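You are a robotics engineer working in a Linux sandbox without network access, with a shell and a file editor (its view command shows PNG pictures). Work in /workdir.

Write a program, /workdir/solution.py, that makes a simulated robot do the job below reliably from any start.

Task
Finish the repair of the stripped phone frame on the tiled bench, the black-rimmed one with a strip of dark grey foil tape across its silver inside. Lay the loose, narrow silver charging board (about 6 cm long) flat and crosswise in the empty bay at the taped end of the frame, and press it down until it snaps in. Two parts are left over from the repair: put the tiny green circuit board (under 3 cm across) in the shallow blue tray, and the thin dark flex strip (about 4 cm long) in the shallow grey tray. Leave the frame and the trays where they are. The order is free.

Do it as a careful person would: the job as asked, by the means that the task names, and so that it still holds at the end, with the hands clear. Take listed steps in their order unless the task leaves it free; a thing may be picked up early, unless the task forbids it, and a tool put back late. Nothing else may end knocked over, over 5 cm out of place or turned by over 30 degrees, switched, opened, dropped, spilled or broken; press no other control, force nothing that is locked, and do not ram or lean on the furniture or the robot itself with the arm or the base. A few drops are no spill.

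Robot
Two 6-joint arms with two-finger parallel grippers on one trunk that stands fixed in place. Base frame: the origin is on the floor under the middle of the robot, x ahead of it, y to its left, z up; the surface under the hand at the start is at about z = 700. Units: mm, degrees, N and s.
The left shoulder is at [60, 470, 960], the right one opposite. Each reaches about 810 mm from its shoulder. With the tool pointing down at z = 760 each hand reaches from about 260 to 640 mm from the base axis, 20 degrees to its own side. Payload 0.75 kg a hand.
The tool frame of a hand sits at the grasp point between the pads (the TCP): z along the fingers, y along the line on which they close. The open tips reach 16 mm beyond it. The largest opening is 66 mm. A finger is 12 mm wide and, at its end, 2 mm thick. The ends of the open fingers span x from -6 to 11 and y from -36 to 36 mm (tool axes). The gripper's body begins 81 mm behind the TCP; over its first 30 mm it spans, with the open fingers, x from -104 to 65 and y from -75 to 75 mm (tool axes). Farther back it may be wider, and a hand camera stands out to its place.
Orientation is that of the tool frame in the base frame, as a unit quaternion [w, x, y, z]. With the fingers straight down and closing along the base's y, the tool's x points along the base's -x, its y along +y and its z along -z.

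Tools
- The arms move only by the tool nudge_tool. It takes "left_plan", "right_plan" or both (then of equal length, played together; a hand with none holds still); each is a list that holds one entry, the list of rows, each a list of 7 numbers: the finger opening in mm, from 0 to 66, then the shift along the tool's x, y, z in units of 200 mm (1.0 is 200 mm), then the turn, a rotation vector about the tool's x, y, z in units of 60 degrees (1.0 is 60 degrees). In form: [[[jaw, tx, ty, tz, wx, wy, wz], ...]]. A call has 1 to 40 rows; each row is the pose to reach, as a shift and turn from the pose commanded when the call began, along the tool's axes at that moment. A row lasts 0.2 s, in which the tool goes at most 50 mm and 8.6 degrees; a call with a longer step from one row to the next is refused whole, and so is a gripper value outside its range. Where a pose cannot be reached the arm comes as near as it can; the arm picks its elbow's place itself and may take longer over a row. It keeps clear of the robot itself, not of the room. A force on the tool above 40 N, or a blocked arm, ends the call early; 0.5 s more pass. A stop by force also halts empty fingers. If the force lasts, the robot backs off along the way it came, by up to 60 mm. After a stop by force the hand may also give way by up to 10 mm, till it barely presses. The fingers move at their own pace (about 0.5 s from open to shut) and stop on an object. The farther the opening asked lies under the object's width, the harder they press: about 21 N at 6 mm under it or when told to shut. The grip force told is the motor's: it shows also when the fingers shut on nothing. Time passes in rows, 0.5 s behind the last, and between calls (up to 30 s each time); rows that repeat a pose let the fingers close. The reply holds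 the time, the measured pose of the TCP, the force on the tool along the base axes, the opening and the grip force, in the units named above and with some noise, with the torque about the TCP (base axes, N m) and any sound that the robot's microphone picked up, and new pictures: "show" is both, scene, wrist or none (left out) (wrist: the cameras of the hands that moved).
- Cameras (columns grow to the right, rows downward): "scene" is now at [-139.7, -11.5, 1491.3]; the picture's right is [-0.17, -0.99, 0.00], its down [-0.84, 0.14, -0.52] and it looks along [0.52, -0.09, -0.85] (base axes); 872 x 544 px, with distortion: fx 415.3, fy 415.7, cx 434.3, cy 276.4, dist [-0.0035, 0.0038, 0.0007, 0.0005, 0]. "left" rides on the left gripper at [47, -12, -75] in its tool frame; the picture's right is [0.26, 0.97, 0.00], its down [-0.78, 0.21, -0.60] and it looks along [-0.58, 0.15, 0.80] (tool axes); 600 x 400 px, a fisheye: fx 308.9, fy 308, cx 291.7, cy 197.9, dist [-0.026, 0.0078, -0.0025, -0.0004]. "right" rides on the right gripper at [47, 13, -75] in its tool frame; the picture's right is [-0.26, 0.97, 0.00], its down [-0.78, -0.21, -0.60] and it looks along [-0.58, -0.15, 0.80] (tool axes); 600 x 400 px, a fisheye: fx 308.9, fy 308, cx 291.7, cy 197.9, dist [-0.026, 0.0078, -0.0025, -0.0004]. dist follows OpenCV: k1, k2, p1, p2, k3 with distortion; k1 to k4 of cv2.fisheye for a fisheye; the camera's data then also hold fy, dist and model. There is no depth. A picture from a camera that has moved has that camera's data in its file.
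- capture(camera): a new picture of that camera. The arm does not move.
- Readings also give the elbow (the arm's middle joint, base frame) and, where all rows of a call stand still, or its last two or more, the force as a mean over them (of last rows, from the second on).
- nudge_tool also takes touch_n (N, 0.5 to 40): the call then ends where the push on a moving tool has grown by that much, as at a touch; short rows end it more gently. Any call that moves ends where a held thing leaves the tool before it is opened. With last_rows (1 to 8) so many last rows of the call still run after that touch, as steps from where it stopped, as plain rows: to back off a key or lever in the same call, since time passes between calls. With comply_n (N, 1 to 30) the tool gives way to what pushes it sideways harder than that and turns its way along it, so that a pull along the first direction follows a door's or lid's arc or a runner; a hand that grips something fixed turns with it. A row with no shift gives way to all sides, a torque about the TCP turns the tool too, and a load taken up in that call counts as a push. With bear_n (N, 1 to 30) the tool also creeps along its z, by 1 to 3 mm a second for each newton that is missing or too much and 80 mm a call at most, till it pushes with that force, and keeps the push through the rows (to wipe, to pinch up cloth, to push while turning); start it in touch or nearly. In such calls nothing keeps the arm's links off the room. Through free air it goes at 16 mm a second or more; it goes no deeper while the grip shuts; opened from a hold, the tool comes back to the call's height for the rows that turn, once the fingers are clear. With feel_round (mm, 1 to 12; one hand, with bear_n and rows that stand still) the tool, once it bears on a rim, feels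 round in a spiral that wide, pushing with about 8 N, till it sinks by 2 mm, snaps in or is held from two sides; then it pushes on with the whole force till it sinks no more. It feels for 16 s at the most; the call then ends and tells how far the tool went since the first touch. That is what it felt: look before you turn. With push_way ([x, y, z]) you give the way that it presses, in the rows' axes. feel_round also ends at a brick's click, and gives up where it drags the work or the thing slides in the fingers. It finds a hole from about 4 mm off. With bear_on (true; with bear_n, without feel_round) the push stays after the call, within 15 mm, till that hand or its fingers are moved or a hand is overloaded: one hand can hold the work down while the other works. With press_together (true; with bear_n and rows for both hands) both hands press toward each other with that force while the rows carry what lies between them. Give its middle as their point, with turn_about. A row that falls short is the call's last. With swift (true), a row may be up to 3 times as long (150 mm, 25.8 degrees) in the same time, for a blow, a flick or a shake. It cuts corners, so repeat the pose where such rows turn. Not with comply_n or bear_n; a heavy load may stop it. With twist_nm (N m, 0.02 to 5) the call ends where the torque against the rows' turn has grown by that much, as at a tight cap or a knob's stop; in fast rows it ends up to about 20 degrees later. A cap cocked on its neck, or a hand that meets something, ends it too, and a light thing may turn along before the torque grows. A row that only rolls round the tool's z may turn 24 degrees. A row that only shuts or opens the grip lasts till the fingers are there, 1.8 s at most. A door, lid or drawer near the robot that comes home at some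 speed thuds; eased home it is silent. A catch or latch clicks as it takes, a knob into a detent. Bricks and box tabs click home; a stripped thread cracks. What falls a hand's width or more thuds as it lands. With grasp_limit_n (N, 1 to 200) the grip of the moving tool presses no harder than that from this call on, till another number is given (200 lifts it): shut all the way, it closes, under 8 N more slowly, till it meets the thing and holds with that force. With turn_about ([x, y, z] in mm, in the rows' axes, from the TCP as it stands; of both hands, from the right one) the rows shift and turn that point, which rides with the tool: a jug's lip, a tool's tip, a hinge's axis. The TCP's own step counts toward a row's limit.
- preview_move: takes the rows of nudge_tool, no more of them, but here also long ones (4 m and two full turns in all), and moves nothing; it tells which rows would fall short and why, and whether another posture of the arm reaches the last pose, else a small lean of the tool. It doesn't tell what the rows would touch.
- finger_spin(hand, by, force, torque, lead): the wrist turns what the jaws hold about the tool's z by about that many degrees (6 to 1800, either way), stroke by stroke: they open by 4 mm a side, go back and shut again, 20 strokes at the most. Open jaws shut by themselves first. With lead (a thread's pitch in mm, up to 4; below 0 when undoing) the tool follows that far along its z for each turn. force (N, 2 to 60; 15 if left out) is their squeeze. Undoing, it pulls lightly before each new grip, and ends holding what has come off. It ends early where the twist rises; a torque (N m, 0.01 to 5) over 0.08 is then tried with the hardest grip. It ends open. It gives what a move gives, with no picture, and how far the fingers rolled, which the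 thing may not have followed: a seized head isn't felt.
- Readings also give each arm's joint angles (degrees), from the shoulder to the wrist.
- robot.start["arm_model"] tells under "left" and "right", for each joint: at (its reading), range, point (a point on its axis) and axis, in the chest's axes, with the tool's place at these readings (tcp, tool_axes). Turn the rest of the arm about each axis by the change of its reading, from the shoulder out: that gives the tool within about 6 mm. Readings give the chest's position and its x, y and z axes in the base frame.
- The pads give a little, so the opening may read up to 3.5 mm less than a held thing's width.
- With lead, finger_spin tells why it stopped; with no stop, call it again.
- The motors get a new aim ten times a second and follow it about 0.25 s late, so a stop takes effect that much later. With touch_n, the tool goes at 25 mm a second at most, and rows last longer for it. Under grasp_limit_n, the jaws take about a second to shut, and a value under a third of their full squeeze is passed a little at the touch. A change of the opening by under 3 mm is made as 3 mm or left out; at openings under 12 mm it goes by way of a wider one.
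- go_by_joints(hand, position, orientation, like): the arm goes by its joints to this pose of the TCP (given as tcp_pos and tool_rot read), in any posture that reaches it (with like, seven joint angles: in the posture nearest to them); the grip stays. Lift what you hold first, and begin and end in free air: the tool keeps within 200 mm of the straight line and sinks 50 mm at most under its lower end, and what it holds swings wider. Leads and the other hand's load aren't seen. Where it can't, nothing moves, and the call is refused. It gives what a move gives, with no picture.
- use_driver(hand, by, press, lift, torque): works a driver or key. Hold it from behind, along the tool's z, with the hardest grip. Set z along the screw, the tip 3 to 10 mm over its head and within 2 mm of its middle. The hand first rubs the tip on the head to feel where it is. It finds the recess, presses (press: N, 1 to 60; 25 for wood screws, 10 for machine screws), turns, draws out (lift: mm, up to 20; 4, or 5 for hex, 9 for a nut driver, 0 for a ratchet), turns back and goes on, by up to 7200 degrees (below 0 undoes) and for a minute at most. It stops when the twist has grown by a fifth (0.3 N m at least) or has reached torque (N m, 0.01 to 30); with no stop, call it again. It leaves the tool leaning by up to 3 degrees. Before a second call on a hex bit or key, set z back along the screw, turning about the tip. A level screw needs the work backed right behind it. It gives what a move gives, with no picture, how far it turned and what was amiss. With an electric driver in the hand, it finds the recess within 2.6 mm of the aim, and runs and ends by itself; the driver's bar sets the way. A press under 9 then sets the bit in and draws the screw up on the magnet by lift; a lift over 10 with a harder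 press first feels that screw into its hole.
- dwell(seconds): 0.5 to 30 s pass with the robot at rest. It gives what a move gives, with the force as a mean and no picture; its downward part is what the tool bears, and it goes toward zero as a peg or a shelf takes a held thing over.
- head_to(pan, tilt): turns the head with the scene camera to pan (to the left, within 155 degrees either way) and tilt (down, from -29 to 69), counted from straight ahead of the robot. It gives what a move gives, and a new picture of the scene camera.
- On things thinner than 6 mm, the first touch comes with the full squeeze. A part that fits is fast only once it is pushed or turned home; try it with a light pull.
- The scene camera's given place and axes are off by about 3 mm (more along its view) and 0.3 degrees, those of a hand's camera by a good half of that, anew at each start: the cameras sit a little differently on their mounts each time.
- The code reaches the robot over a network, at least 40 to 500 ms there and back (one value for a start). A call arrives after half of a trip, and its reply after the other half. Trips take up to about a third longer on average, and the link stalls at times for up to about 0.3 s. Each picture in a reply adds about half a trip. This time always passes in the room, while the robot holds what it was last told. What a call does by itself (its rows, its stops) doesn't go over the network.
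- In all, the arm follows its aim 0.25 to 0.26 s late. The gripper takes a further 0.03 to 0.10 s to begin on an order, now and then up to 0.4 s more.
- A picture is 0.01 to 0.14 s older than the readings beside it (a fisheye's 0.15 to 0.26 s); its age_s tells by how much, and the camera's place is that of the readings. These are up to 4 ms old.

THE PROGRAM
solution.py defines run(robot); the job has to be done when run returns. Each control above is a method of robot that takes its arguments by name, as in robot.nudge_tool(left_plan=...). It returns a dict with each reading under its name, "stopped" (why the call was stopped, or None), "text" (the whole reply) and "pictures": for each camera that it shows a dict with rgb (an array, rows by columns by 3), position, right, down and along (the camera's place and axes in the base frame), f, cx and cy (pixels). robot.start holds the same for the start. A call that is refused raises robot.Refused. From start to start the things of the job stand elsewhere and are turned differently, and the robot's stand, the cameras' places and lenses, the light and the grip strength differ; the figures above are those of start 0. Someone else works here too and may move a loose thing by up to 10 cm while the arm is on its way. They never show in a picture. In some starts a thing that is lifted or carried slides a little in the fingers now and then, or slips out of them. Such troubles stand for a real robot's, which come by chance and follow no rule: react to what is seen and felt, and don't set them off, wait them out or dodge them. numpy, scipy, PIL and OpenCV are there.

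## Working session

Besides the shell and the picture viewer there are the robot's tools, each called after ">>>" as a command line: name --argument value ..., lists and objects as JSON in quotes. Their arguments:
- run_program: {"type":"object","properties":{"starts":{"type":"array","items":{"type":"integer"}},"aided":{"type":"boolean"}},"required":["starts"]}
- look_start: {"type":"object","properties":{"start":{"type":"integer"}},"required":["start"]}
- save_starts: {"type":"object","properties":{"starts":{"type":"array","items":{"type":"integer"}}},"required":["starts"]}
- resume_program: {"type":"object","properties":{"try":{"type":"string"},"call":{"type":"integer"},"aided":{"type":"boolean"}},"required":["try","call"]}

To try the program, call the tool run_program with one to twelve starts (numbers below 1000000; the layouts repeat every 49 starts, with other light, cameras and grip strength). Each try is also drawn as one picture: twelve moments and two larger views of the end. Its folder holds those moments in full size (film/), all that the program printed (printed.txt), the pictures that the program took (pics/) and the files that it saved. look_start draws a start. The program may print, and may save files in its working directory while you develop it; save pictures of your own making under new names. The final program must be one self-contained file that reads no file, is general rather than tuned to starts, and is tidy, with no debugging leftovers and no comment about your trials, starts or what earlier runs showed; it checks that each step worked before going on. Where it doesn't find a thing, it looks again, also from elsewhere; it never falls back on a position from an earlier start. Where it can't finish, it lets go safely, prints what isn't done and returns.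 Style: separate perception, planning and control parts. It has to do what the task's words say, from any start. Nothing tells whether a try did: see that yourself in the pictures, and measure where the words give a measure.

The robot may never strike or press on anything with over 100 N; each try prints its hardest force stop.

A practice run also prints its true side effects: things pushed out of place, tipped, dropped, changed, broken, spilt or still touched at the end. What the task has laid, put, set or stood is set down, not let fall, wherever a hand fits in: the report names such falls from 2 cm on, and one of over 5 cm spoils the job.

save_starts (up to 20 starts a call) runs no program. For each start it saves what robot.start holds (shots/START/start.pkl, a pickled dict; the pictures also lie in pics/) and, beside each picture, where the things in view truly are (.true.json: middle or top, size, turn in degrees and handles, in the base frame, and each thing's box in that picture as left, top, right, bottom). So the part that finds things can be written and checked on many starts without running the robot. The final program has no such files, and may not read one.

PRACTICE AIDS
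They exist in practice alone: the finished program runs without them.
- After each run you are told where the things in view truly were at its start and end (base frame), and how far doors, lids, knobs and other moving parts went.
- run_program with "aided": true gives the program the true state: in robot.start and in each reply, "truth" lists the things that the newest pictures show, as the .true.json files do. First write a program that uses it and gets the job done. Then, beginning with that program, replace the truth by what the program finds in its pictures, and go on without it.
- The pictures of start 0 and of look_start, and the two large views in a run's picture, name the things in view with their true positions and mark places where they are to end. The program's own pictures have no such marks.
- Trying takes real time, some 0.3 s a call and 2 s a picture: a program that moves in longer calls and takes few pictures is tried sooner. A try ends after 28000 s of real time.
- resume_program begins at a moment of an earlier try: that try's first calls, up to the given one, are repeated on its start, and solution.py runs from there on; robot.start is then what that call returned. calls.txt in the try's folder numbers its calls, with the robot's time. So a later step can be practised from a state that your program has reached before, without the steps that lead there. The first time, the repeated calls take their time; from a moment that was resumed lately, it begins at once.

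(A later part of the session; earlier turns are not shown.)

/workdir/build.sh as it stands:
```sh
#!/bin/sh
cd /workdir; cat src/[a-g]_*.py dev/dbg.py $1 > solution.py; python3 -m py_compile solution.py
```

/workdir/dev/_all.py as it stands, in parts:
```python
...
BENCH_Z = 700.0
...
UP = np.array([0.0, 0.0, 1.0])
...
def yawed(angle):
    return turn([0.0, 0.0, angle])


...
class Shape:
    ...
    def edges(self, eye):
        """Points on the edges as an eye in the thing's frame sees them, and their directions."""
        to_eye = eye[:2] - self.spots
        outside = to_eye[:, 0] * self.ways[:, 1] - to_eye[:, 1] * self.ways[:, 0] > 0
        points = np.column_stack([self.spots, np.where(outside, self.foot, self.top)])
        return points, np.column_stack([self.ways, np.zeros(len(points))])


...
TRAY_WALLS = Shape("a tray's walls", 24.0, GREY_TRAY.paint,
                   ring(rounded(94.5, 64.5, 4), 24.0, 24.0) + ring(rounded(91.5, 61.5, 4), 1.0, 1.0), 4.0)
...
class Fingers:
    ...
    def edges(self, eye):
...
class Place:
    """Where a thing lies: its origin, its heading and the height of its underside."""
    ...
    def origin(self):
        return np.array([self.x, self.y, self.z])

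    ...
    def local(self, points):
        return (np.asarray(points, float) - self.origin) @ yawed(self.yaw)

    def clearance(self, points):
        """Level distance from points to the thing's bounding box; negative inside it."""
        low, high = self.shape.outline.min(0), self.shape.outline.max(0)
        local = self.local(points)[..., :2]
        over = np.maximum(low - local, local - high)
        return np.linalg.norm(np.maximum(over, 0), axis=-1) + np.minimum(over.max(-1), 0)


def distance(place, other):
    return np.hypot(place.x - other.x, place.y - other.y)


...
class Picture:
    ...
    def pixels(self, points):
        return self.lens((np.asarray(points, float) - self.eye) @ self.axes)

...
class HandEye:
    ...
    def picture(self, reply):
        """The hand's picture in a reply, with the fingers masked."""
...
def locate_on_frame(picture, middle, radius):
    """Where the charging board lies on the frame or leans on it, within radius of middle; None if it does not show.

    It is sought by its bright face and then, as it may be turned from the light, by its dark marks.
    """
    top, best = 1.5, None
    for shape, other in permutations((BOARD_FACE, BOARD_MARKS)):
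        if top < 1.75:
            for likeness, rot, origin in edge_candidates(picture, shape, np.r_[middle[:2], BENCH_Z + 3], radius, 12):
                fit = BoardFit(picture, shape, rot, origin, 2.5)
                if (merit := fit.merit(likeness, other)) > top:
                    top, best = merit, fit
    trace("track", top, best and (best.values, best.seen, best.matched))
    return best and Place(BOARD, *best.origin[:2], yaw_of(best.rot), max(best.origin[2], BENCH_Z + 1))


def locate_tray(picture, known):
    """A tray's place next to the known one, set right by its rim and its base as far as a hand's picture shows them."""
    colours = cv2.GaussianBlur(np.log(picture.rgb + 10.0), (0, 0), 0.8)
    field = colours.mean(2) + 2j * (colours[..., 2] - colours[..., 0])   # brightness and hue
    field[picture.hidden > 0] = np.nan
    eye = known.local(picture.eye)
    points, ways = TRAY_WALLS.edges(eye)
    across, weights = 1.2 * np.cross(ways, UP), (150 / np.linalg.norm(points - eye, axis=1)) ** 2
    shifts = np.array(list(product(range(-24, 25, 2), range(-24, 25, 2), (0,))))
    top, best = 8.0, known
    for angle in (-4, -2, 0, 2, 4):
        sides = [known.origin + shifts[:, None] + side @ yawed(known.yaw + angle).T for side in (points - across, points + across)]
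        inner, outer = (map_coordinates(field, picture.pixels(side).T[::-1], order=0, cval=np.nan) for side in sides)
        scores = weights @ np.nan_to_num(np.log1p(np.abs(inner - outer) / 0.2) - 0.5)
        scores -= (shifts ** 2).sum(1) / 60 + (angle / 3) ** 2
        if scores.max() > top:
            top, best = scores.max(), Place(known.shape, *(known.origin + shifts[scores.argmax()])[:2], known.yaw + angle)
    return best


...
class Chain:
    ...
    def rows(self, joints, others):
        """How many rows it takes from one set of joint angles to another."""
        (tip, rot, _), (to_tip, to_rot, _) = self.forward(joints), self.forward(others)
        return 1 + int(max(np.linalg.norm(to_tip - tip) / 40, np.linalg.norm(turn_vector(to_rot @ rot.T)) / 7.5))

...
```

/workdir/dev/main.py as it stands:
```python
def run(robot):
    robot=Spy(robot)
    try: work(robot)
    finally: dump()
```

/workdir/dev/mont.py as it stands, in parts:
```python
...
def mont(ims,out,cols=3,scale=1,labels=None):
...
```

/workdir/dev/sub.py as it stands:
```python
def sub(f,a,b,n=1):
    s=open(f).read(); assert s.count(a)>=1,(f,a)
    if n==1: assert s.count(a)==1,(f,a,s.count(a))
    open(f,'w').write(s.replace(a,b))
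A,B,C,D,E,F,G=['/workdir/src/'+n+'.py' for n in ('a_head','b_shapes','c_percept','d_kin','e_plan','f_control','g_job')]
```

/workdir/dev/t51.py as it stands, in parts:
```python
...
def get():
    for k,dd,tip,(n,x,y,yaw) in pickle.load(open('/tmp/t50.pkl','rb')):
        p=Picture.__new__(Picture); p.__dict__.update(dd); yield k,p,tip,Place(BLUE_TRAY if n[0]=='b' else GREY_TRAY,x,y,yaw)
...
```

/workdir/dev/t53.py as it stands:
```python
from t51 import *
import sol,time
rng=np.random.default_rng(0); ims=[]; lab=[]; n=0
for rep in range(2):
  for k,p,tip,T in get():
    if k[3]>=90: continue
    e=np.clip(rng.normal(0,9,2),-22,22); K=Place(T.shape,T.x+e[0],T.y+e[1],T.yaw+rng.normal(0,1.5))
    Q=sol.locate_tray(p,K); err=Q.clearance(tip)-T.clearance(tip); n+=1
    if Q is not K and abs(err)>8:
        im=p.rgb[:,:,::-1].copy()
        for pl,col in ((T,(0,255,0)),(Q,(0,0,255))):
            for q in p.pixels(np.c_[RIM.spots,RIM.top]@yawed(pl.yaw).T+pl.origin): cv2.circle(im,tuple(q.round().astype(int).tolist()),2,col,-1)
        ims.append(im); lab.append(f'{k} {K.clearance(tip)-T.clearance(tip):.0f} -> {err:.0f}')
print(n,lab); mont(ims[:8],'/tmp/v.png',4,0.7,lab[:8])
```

```bash
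cd /workdir && sed -n 271,530p src/g_job.py
```

```text
        hold, goal = shove.hold, shove.goal
        arm, place = self.take_turn(hold.side), self.world.places[part]
        trace("SHOVE", hold, goal)
        if look:
            tip, rot = hold.pose(place)
            seen = self.see(arm, part, 20, self.hover(arm, tip + 14 * UP, rot))
            if seen.shape is not place.shape or not is_near(seen, place, 8, 12):
                return
            place = seen
        tip, rot = hold.pose(place)
        arm.jaw = hold.jaw if shove.gap else 0.0
        arm.move(tip + 6 * UP, rot, 4.0)
        arm.settle(tip + 5 * UP, rot, 0.7, 2.0)
        arm.touch_down(tip - 2 * UP, rot)
        trace("down", arm.tip - tip, turn_vector(arm.rot @ rot.T), arm.force)
        if shove.gap:
            arm.grip(shove.gap)
            arm.twist(shove.sweep)
            arm.grip(hold.jaw)
        else:
            start = arm.tip
            arm.slide(start + goal.origin - place.origin, rot, 4.0)
            goal = Place(place.shape, *(place.origin + arm.tip - start)[:2], place.yaw)
            trace("touch z", arm.tip[2] - tip[2])
            arm.eye.correct(2, np.clip(tip[2] - arm.tip[2], -3.0, 3.0), 0.3)
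        self.world.note(goal)
        arm.rise(14.0)
        trace("shoved", goal, terr(arm, goal))

    def work_to_edge(self, planner, part):
        """Shove a thin part, looking after each shove, till it juts squarely over the bench's edge."""
        arm, place = self.take_turn(planner.side), self.world.places[part]
        planner.choose_lean(arm.eye.read_pose)
        self.see(arm, part, 130, self.hover(arm, np.r_[max(place.x, 265.0), place.y, BENCH_Z + 45], hand_rotation(0.0, -12.0)))
        outward, shove = False, None
        for count in range(SHOVES):
            if planner.is_near(self.world.places[part]):
                self.inspect_near_edge(planner, part, outward)
            elif count:
                self.see(arm, part, 25, self.hover(arm, arm.tip, arm.rot))
            before, place = place, self.world.places[part]
            if shove:
                planner.learn(before, shove, place)
            if place.shape not in OVERHANGS:
                raise Trouble(f"the {part.name} stands on its edge")
            shove = planner.next_step(place, count < 5)
            if shove is None:
                return
            arm, outward = self.arms[shove.hold.side], shove.goal.x < planner.waiting_x - 10
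            self.shove(part, shove, not outward and place.x > self.world.edge + 25)
        raise Trouble(f"the {part.name} does not come to lie right at the bench's edge")

    def take_at_edge(self, planner, part):
        """Pinch the end of a part that juts over the edge, and bring it back over the bench."""
        place = self.world.places[part]
        hold = planner.bite(place)
        arm, (tip, rot) = self.arms[hold.side], hold.pose(place)
        arm.jaw = hold.jaw
        for spot in (tip - out * heading(0.0) for out in (0.0, 1.5, 3.0)):
            arm.move(spot + 8 * UP, rot, 4.0)
            arm.settle(spot + 7 * UP, rot, 0.7, 1.5)
            arm.move(spot + 0.3 * UP, rot, 1.5)
            arm.settle(spot, rot, 0.9, 0.5)
            trace("BITE", arm.miss(spot, rot), arm.force, tinfo(arm, part))
            if arm.is_at(spot, rot, 2.5, 1.2):
                break
        else:
            raise Trouble("the fingers do not get down beside the bench's edge")
        self.carried = (replace(hold, grip=replace(hold.grip, z=0.0)), replace(place, x=max(planner.waiting_x, 265.0)))
        arm.grip(hold.grip.width - 3.0)
        self.check_grip()
        arm.rise(BITE + 4.0, 2.0)
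        arm.move(hold.pose(self.carried[1])[0] + (BITE + 7.0) * UP, rot, 8.0)
        self.check_grip()

    def in_tray(self, part, tray):
        return self.world.places[tray].clearance(self.world.places[part].origin) < -12

    def spot_in_tray(self, part, tray):
        """Where in a tray the part in hand is best laid down."""
        hold, source = self.carried
        goal = plan_goal(self.world, self.chains[hold.side], hold, source, tray_goals(part, self.world.places[tray]), (part,))[1]
        if goal is None:
            raise Trouble(f"the {tray.name} is out of reach")
        return goal

    def sort(self, part, tray):
        """Put a left-over part in its tray."""
        if self.in_tray(part, tray):
            return
        place = self.world.places[part]
        if place.shape in OVERHANGS and place.z == BENCH_Z:
            planner = EdgePlanner(self.world, self.chains, plan_side(self.chains, self.world.places[tray]), tray)
            self.find_edge(planner.side)
            self.work_to_edge(planner, part)
            self.take_at_edge(planner, part)
        else:
            self.pick(part, tray_goals(part, self.world.places[tray]))
        hold = self.carried[0]
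        arm, (tip, rot) = self.arms[hold.side], hold.pose(self.spot_in_tray(part, tray))
        self.travel(arm, tip + 32 * UP, rot)
        self.see_trays(arm, arm.look())
        self.set_down(self.spot_in_tray(part, tray))
        self.see(arm, part, 40, self.hover(arm, arm.tip, arm.rot), tray.paint[-1][1])
        self.overview()
        if not self.in_tray(part, tray):
            raise Trouble(f"the {part.name} is not in the {tray.name}")

    # ---- the charging board

    def sight_bay(self, arm, board, radius):
        """See the board in the hand and the frame in one picture; give the place of the board's seat."""
        picture = arm.look()
        self.check_grip()
        if not board.follow(arm.eye, picture):
            raise Trouble("the charging board does not show in the hand")
        bay = bay_place(self.see(arm, FRAME, radius, picture))
        trace("over bay", bay.local(board.pose(arm.tip, arm.rot)[1]), wrap(yaw_of(board.pose(arm.tip, arm.rot)[0]) - bay.yaw), tr(arm))
        return bay

    def lay_board(self):
        """Take the charging board by its socket, set it on the catches by sight and push it in."""
        bay = self.pick(BOARD, [(0.0, bay_place(self.world.places[FRAME]))], (FRAME,))
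        hold, source = self.carried
        arm, board = self.arms[hold.side], BoardInHand(source, *hold.pose(source))
        board.follow(arm.eye, arm.look())
        self.travel(arm, *board.hand_pose(bay, 22.0))
        bay = self.sight_bay(arm, board, 110)
        for count in range(6):
            arm.move(*board.hand_pose(bay, 11.0), 4.0)
            bay = self.sight_bay(arm, board, 10)
            arm.settle(*board.hand_pose(bay, 10.0), 1.0, 2.2)
            arm.lower(*board.hand_pose(bay, 5.5))
            bay = self.sight_bay(arm, board, 10)
            along, across, _ = np.abs(bay.local(board.pose(arm.tip, arm.rot)[1]))
            if along < 1.2 and across < 1.5:
                break
            arm.rise(6.0, 2.0)
        try:
            arm.lower(*board.hand_pose(bay, 1.5))
            arm.press(24.0)
            trace("pressed", arm.miss(*board.hand_pose(bay, 0)), arm.force, tr(arm))
        finally:
            self.world.note(bay)
            self.let_go(16.0)
        self.check_bay(arm)

    def check_bay(self, arm):
        self.see(arm, BOARD, 25, self.hover(arm, arm.tip, arm.rot))
        if not self.in_bay():
            raise Trouble("the charging board does not lie in the bay")

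    def in_bay(self, rise=np.inf):
        """Whether the charging board was last seen in the bay, no higher than rise over its seat."""
        bay, board = bay_place(self.world.places[FRAME]), self.world.places[BOARD]
        along, across, height = bay.local(board.origin)
        trace("inspect", bay.local(board.origin), wrap(board.yaw - bay.yaw))
        return abs(along) < 2.2 and abs(across) < 3.2 and height < rise and abs(wrap(board.yaw - bay.yaw)) < 7

    def snapped(self):
        """Whether the charging board has been heard to snap in, and not to pop out again."""
        return sum(arm.snaps for arm in self.arms.values()) > 0

    def touch(self, arm, tip, rot):
        """Set the shut fingertips down on a point."""
        arm.jaw = 0.0
        arm.move(tip + 9 * UP, rot, 6.0)
        arm.settle(tip + 8 * UP, rot, 0.8, 2.0)
        arm.touch_down(tip - 3 * UP, rot, 2.5)

    def press_end(self, grips, force):
        """Press one end of the charging board under its catch; tell how high it then stands over its seat."""
        hold, beside = plan_press(self.world, self.chains, bay_place(self.world.places[FRAME]), grips,
                                  lambda side, tip, rot: self.arms[side].miss(tip, rot))
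        arm = self.take_turn(hold.side)
        tip, rot = hold.pose(bay_place(self.world.places[FRAME]))
        bay = bay_place(self.see(arm, FRAME, 25, self.hover(arm, tip + 16 * UP, rot)))
        self.touch(arm, *beside.pose(bay))
        floor = arm.miss(*beside.pose(bay))[2]
        arm.rise(12.0)
        self.touch(arm, *hold.pose(bay))
        trace("on end", hold, beside.grip.x, beside.grip.y, floor, floor - arm.miss(*hold.pose(bay))[2], arm.force, tr(arm))
        arm.press(force)
        height = floor - arm.miss(*hold.pose(bay))[2]
        trace("pressed end", height, arm.miss(*hold.pose(bay))[:2], arm.force, tr(arm))
        arm.rise(14.0)
        self.check_bay(arm)
        return height

    def fit_board(self, board, frame):
        """Lay the charging board in the bay and press it home. If it neither snaps nor sinks, lay it afresh."""
        for count in range(3):
            if not self.snapped() and (count or not self.in_bay()):
                self.lay_board()
            high = BOARD_ENDS
            for force in (26.0, 32.0):
                high = [end for end in high if not (self.snapped() and self.in_bay(FLAT)) and self.press_end(end, force) > SEATED]
            if self.snapped() or not high:
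                return
        raise Trouble(f"the {board.name} does not snap into the {frame.name}")

    # ---- the whole

    def recover(self):
        """Lay down what is still in hand where it came from, and get the hands off the bench."""
        if self.carried and self.holding():
            self.set_down(self.carried[1])
        elif self.carried:
            hold, source = self.carried
            self.world.note(replace(source, x=self.arms[hold.side].tip[0], y=self.arms[hold.side].tip[1]))
            self.let_go()
        for arm in self.arms.values():
            if arm.tip[2] < BENCH_Z + 12:
                arm.rise(20.0)

    def carry_out(self, step, part, home):
        """Do a step, looking afresh and trying again where it fails; give what went wrong last, if it never worked."""
        lost = None
        for _ in range(ATTEMPTS):
            try:
                self.recover()
                if lost is None:
                    self.overview()
                    lost = [shape for shape in (home, part) if shape not in self.world.places]
                while lost:
                    self.find(lost[0])
                    del lost[0]
                step(part, home)
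                return None
            except Exception as trouble:
                trace("TROUBLE", repr(trouble) if isinstance(trouble, Trouble) else __import__("traceback").format_exc())
                reason = str(trouble)
                if lost == []:
                    lost = list(dict.fromkeys([getattr(trouble, "shape", part), part]))
        return reason

    def withdraw(self):
        """Let go of anything in hand, and take both hands away from the bench."""
        for _ in range(ATTEMPTS):
            with suppress(Trouble, self.robot.Refused):
                self.recover()
                for arm in self.arms.values():
                    self.park(arm)
                return
        print("Not done: the hands are not clear of the bench.")


def work(robot):
    job = Job(robot)
    for step, part, home in ((job.fit_board, BOARD, FRAME), (job.sort, STRIP, GREY_TRAY), (job.sort, GREEN, BLUE_TRAY)):
        reason = job.carry_out(step, part, home)
        if reason is not None:
            print(f"Not done: putting the {part.name} in the {home.name} ({reason}).")
    job.withdraw()
```

```bash
cd /workdir/dev && cat t51.py && cat sol.py | head -20 && cat t52.py 2>/dev/null
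```

```text
from t50 import *
def get():
    for k,dd,tip,(n,x,y,yaw) in pickle.load(open('/tmp/t50.pkl','rb')):
        p=Picture.__new__(Picture); p.__dict__.update(dd); yield k,p,tip,Place(BLUE_TRAY if n[0]=='b' else GREY_TRAY,x,y,yaw)
if __name__=='__main__':
    rng=np.random.default_rng(0); rows=[]; ims=[]; lab=[]
    for k,p,tip,T in get():
        e=np.clip(rng.normal(0,9,2),-22,22); K=Place(T.shape,T.x+e[0],T.y+e[1],T.yaw+rng.normal(0,1.5))
        s,Q=locate_tray(p,K,6.0,-1.0)
        rows.append((k[2]=='blue',k[3],k[4],s,K.clearance(tip)-T.clearance(tip),Q.clearance(tip)-T.clearance(tip),distance(K,T),distance(Q,T)))
        if abs(rows[-1][5])>7 and s>8 and len(ims)<12:
            im=p.rgb[:,:,::-1].copy()
            for pl,col in ((T,(0,255,0)),(Q,(0,0,255))):
                for q in p.pixels(np.c_[RIM.spots,RIM.top]@yawed(pl.yaw).T+pl.origin): cv2.circle(im,tuple(q.round().astype(int).tolist()),2,col,-1)
            ims.append(im); lab.append(f'{k} s{s:.0f} e{rows[-1][5]:.0f}')
    R=np.array(rows,float)
    for b in (1,0):
      for lo,hi in ((-99,0),(0,50),(50,80),(80,121)):
        for name,m2 in (('s>8',R[:,3]>8),('s<8',R[:,3]<=8)):
            m=(R[:,0]==b)&(R[:,1]>=lo)&(R[:,1]<hi)&m2
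            if m.any(): print('blue' if b else 'grey',lo,hi,name,m.sum(),'before',np.percentile(abs(R[m,4]),[50,90,100]).round(),'after',np.percentile(abs(R[m,5]),[50,90,100]).round(),'dist',np.percentile(R[m,7],[50,90,100]).round(),'score',np.percentile(R[m,3],[0,50]).round())
    if ims: mont(ims,'/tmp/v.png',4,0.7,lab)
from t51 import *
def lt(picture,known,inset=3.0,hx=-0.5,span=1.5,knee=0.15,base=0.4,wh=2.0,pr=150,zb=1.0,mode=1,pw=0):
    colours=cv2.GaussianBlur(np.log(picture.rgb+10.0),(0,0),0.8)
    field=colours.mean(2)+1j*wh*(colours[...,2]-colours[...,0])
    field[picture.hidden>0]=np.nan
    outward=np.cross(np.c_[RIM.ways,np.zeros(len(RIM.ways))],UP)
    rim=np.c_[RIM.spots,RIM.top]+hx*outward
    points=np.vstack([rim,rim-inset*outward-(24-zb)*UP]); outward=np.vstack([outward,outward])
    shifts=np.array(list(product(range(-24,25,2),range(-24,25,2),(0,))))
    options=[]; W=((150/np.linalg.norm(points-known.local(picture.eye),axis=1))**pw)[:,None]
    for angle in (-4,-2,0,2,4):
        inner,outer=(map_coordinates(field,picture.pixels(known.origin+shifts[:,None]+(points+out*outward)@yawed(known.yaw+angle).T).T[::-1],order=0,cval=np.nan) for out in (-span,span))
        s=np.abs(inner-outer)**2
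        scores=np.nansum((s/(s+knee**2) if mode==0 else np.log1p(np.sqrt(s)/knee) if mode==1 else np.log1p(s/knee**2)/2)*W-base*W,0)-(shifts**2).sum(1)/pr-(angle/3)**2
        options.append((scores.max(),Place(known.shape,*(known.origin+shifts[scores.argmax()])[:2],known.yaw+angle)))
    return max(options,key=lambda o:o[0])
D=[x for x in get() if x[0][3]<100]; D=[x for x in D if x[0][2]=='grey']+[x for x in D if x[0][2]=='blue'][:60]
def ev(kw,show=False):
    rng=np.random.default_rng(0); rows=[]; ims=[]; lab=[]
    for k,p,tip,T in D:
        e=np.clip(rng.normal(0,9,2),-22,22); K=Place(T.shape,T.x+e[0],T.y+e[1],T.yaw+rng.normal(0,1.5))
        s,Q=lt(p,K,**kw)
        rows.append((k[2]=='blue',k[3],s,K.clearance(tip)-T.clearance(tip),Q.clearance(tip)-T.clearance(tip),distance(Q,T)))
        if show and (abs(rows[-1][4])>6 or rows[-1][5]>15) and s>8 and len(ims)<12:
            im=p.rgb[:,:,::-1].copy()
            for pl,col in ((T,(0,255,0)),(Q,(0,0,255))):
                for q in p.pixels(np.c_[RIM.spots,RIM.top]@yawed(pl.yaw).T+pl.origin): cv2.circle(im,tuple(q.round().astype(int).tolist()),2,col,-1)
            ims.append(im); lab.append(f'{k} s{s:.0f} e{rows[-1][4]:.0f}')
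    R=np.array(rows,float); o=''
    for b in (1,0):
        m=(R[:,0]==b)&(R[:,2]>8); o+=f" | {m.sum()}/{(R[:,0]==b).sum()} e{np.percentile(R[m,4],[0,10,50,90,100]).round()} d{np.percentile(R[m,5],[50,90,100]).round()} s{R[m,2].mean():.0f}"
    if ims: mont(ims,'/tmp/v.png',4,0.7,lab)
    return str(kw)+o
if __name__=='__main__':
    import multiprocessing as mp
    with mp.Pool(2) as P_:
        for l in P_.imap(ev,eval(sys.argv[1])): print(l,flush=True)cat: sol.py: No such file or directory
```

```bash
cd /workdir/dev && python3 - <<'E'
from sub import *
sub(C,"    field[picture.hidden > 0] = np.nan\n","    field[cv2.dilate(picture.hidden, np.ones((13, 13), np.uint8)) > 0] = np.nan\n")
sub(C,"max(best.origin[2], BENCH_Z + 1))\n\n\n\n\ndef lies_free","max(best.origin[2], BENCH_Z + 1))\n\n\ndef lies_free") if False else None
E
cd /workdir && ./build.sh dev/main.py && cd dev && head -12 t50.py && time python3 t53.py
```

```text
from DS import *
import time,random
RIM=Shape('rim',24.0,[(rounded(95,65,4),DARK)],ring(rounded(95,65,4),0.0,24.0),4.0)
def locate_tray(picture,known,inset=8.0,hx=0.0,ret=False):
    blue=cv2.GaussianBlur(np.log((picture.rgb[...,2]+10.0)/(picture.rgb[...,0]+10.0)),(0,0),1.0)
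    blue[picture.hidden>0]=np.nan
    eye,outward=known.local(picture.eye),np.cross(np.c_[RIM.ways,np.zeros(len(RIM.ways))],UP)
    rim=np.c_[RIM.spots,RIM.top]+hx*outward; wall=inset*outward+24*UP
    points=rim-wall*(((eye-rim)*(24*outward-inset*UP)).sum(1)>0)[:,None]
    shifts=np.array(list(product(range(-24,25,2),range(-24,25,2),(0,))))
    options=[]
    for angle in (-4,-2,0,2,4):
354 ["('48_32', 12, 'blue', 48, 47) 14 -> -9", "('41_0', 16, 'blue', 27, 8) -9 -> -12", "('41_6', 12, 'blue', 60, 20) -6 -> -28", "('41_3', 98, 'grey', 50, 17) -6 -> -8", "('41_3', 8, 'blue', 61, 42) -9 -> -26", "('41_6', 12, 'blue', 60, 20) -10 -> -26"]
real	1m36.904s
user	1m26.280s
sys	0m10.673s
```

View /tmp/v.png

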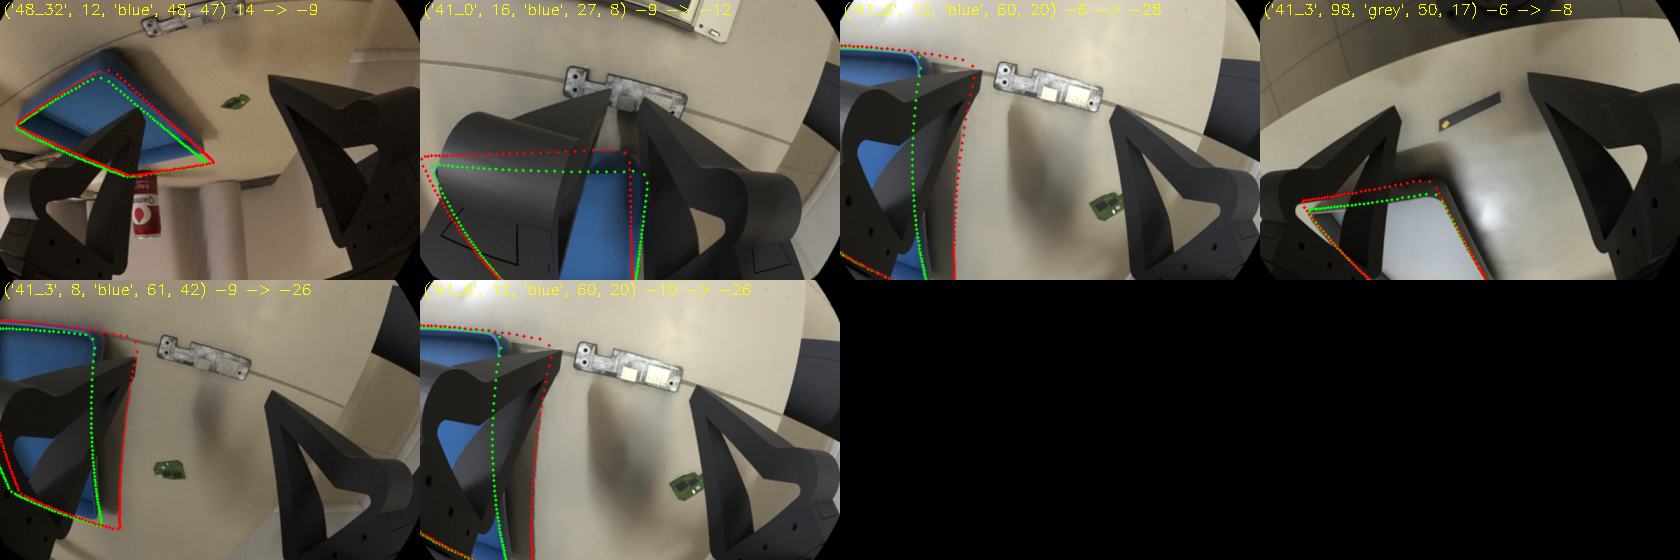

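```bash
cd /workdir/dev && cat > t54.py <<'E'
from t51 import *
ims=[];lab=[]
for k,p,tip,T in get():
    if k[:2] in (('41_6',12),('41_3',8),('41_0',16),('48_32',12)) and k[2]=='blue':
        im=p.rgb[:,:,::-1].copy()
        cs,_=cv2.findContours(p.hidden,cv2.RETR_LIST,cv2.CHAIN_APPROX_NONE); cv2.drawContours(im,cs,-1,(0,0,255),1)
        ims.append(im);lab.append(str(k))
mont(ims[:4],'/tmp/v.png',2,1.0,lab[:4])
E
python3 t54.py
```

```text
(no output)
```

View /tmp/v.png

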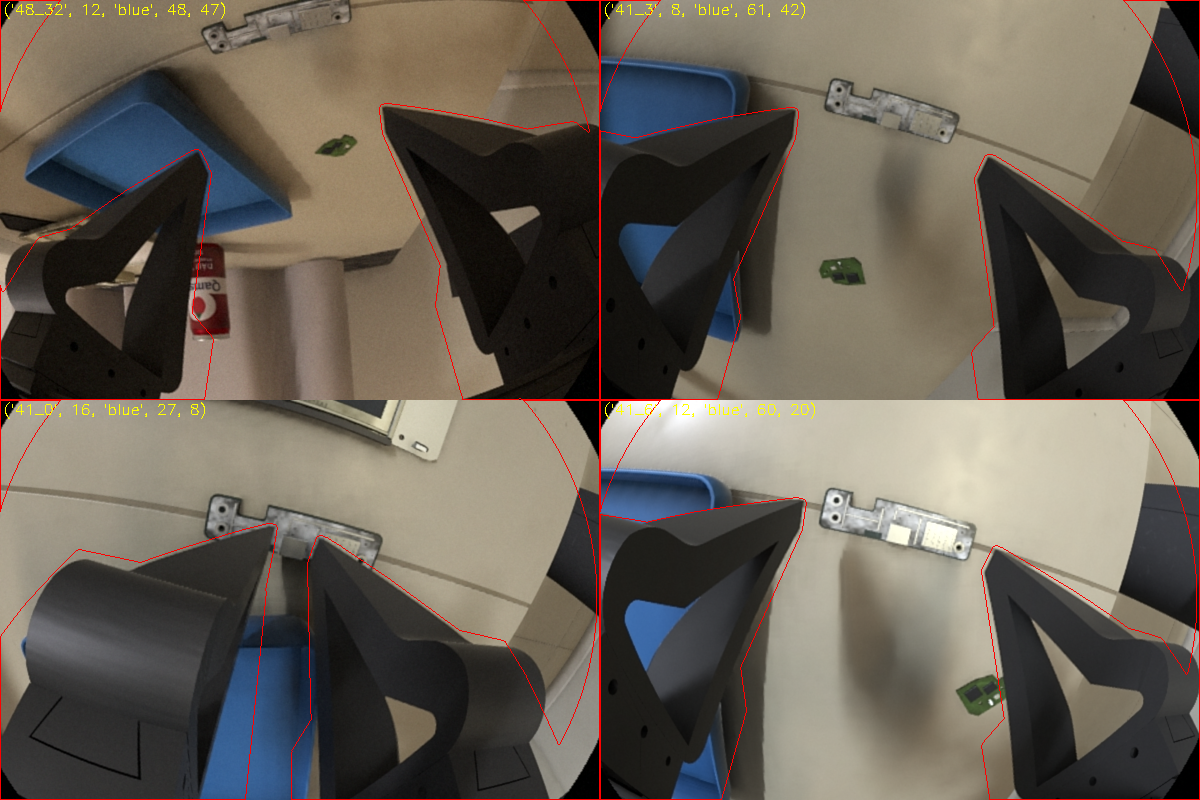

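```bash
cd /workdir/dev && python3 - <<'E'
from sub import *
sub(C,"    field[cv2.dilate(picture.hidden, np.ones((13, 13), np.uint8)) > 0] = np.nan\n","    field[picture.hidden > 0] = np.nan\n")
E
cat > t55.py <<'E'
from t51 import *
def lt(picture, known, wb=1.0, wh=2.0, knee=0.2, base=0.5, signed=0):
    colours = cv2.GaussianBlur(np.log(picture.rgb + 10.0), (0, 0), 0.8)
    field = wb*colours.mean(2) + 1j*wh * (colours[..., 2] - colours[..., 0])
    field[picture.hidden > 0] = np.nan
    eye = known.local(picture.eye)
    points, ways = TRAY_WALLS.edges(eye)
    across, weights = 1.2 * np.cross(ways, UP), (150 / np.linalg.norm(points - eye, axis=1)) ** 2
    shifts = np.array(list(product(range(-24, 25, 2), range(-24, 25, 2), (0,))))
    top, best = 8.0, known
    for angle in (-4, -2, 0, 2, 4):
        sides = [known.origin + shifts[:, None] + side @ yawed(known.yaw + angle).T for side in (points - across, points + across)]
        inner, outer = (map_coordinates(field, picture.pixels(side).T[::-1], order=0, cval=np.nan) for side in sides)
        scores = weights @ np.nan_to_num(np.log1p(np.abs(inner - outer) / knee) - base)
        scores -= (shifts ** 2).sum(1) / 60 + (angle / 3) ** 2
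        if scores.max() > top:
            top, best = scores.max(), Place(known.shape, *(known.origin + shifts[scores.argmax()])[:2], known.yaw + angle)
    return top,best
D=[x for x in get() if x[0][3]<90]
def ev(kw):
    rng=np.random.default_rng(0); rows=[]
    for k,p,tip,T in D:
        e=np.clip(rng.normal(0,9,2),-22,22); K=Place(T.shape,T.x+e[0],T.y+e[1],T.yaw+rng.normal(0,1.5))
        s,Q=lt(p,K,**kw)
        rows.append((k[2]=='blue',Q is not K,s,K.clearance(tip)-T.clearance(tip),Q.clearance(tip)-T.clearance(tip),distance(Q,T)))
    R=np.array(rows,float); o=''
    for b in (1,0):
        m=(R[:,0]==b)&(R[:,1]>0); o+=f" | {m.sum()}/{(R[:,0]==b).sum()} e{np.percentile(R[m,4],[0,5,50,95,100]).round()} d{np.percentile(R[m,5],[50,90,100]).round()} s{R[m,2].mean():.0f}"
    return str(kw)+o
if __name__=='__main__':
    import multiprocessing as mp
    with mp.Pool(2) as P_:
        for l in P_.imap(ev,eval(sys.argv[1])): print(l,flush=True)
E
cd /workdir && ./build.sh dev/main.py && cd dev && time python3 t55.py "[dict(),dict(wb=0.5),dict(wb=0.25),dict(wb=0.0),dict(wb=0.5,wh=3),dict(wb=0.25,wh=3)]"
```

```text
{} | 137/142 e[-28.  -3.  -0.   3.   7.] d[ 3. 10. 26.] s67 | 33/35 e[-8. -2.  0.  6. 10.] d[ 2.  9. 21.] s48
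{'wb': 0.5} | 137/142 e[-14.  -3.   0.   3.   7.] d[ 3. 10. 24.] s57 | 29/35 e[-8. -2.  1.  3.  4.] d[ 2.  6. 10.] s26
{'wb': 0.25} | 137/142 e[-14.  -4.  -0.   3.   7.] d[ 3. 11. 24.] s53 | 22/35 e[-8. -2. -0.  1.  3.] d[ 2.  4. 10.] s14
{'wb': 0.0} | 137/142 e[-14.  -4.   0.   3.  11.] d[ 3. 11. 24.] s51 | 4/35 e[-2. -2. -1.  3.  3.] d[3. 3. 3.] s14
{'wb': 0.5, 'wh': 3} | 140/142 e[-14.  -3.  -0.   2.   7.] d[ 3. 10. 25.] s77 | 32/35 e[-8. -2. -0.  4. 10.] d[ 2.  6. 21.] s35
{'wb': 0.25, 'wh': 3} | 140/142 e[-14.  -3.  -0.   2.   7.] d[ 3. 10. 24.] s74 | 29/35 e[-2. -2. -0.  3.  4.] d[ 2.  4. 12.] s25
real	2m43.717s
user	4m46.998s
sys	0m30.825s
```

```bash
cd /workdir/dev && python3 - <<'E'
from sub import *
sub(C,"    field = colours.mean(2) + 2j * (colours[..., 2] - colours[..., 0])   # brightness and hue\n","    field = 0.3 * colours.mean(2) + 3j * (colours[..., 2] - colours[..., 0])   # brightness, which shadows change too, and hue\n")
E
cd /workdir && ./build.sh dev/main.py
```

```text
(no output)
```

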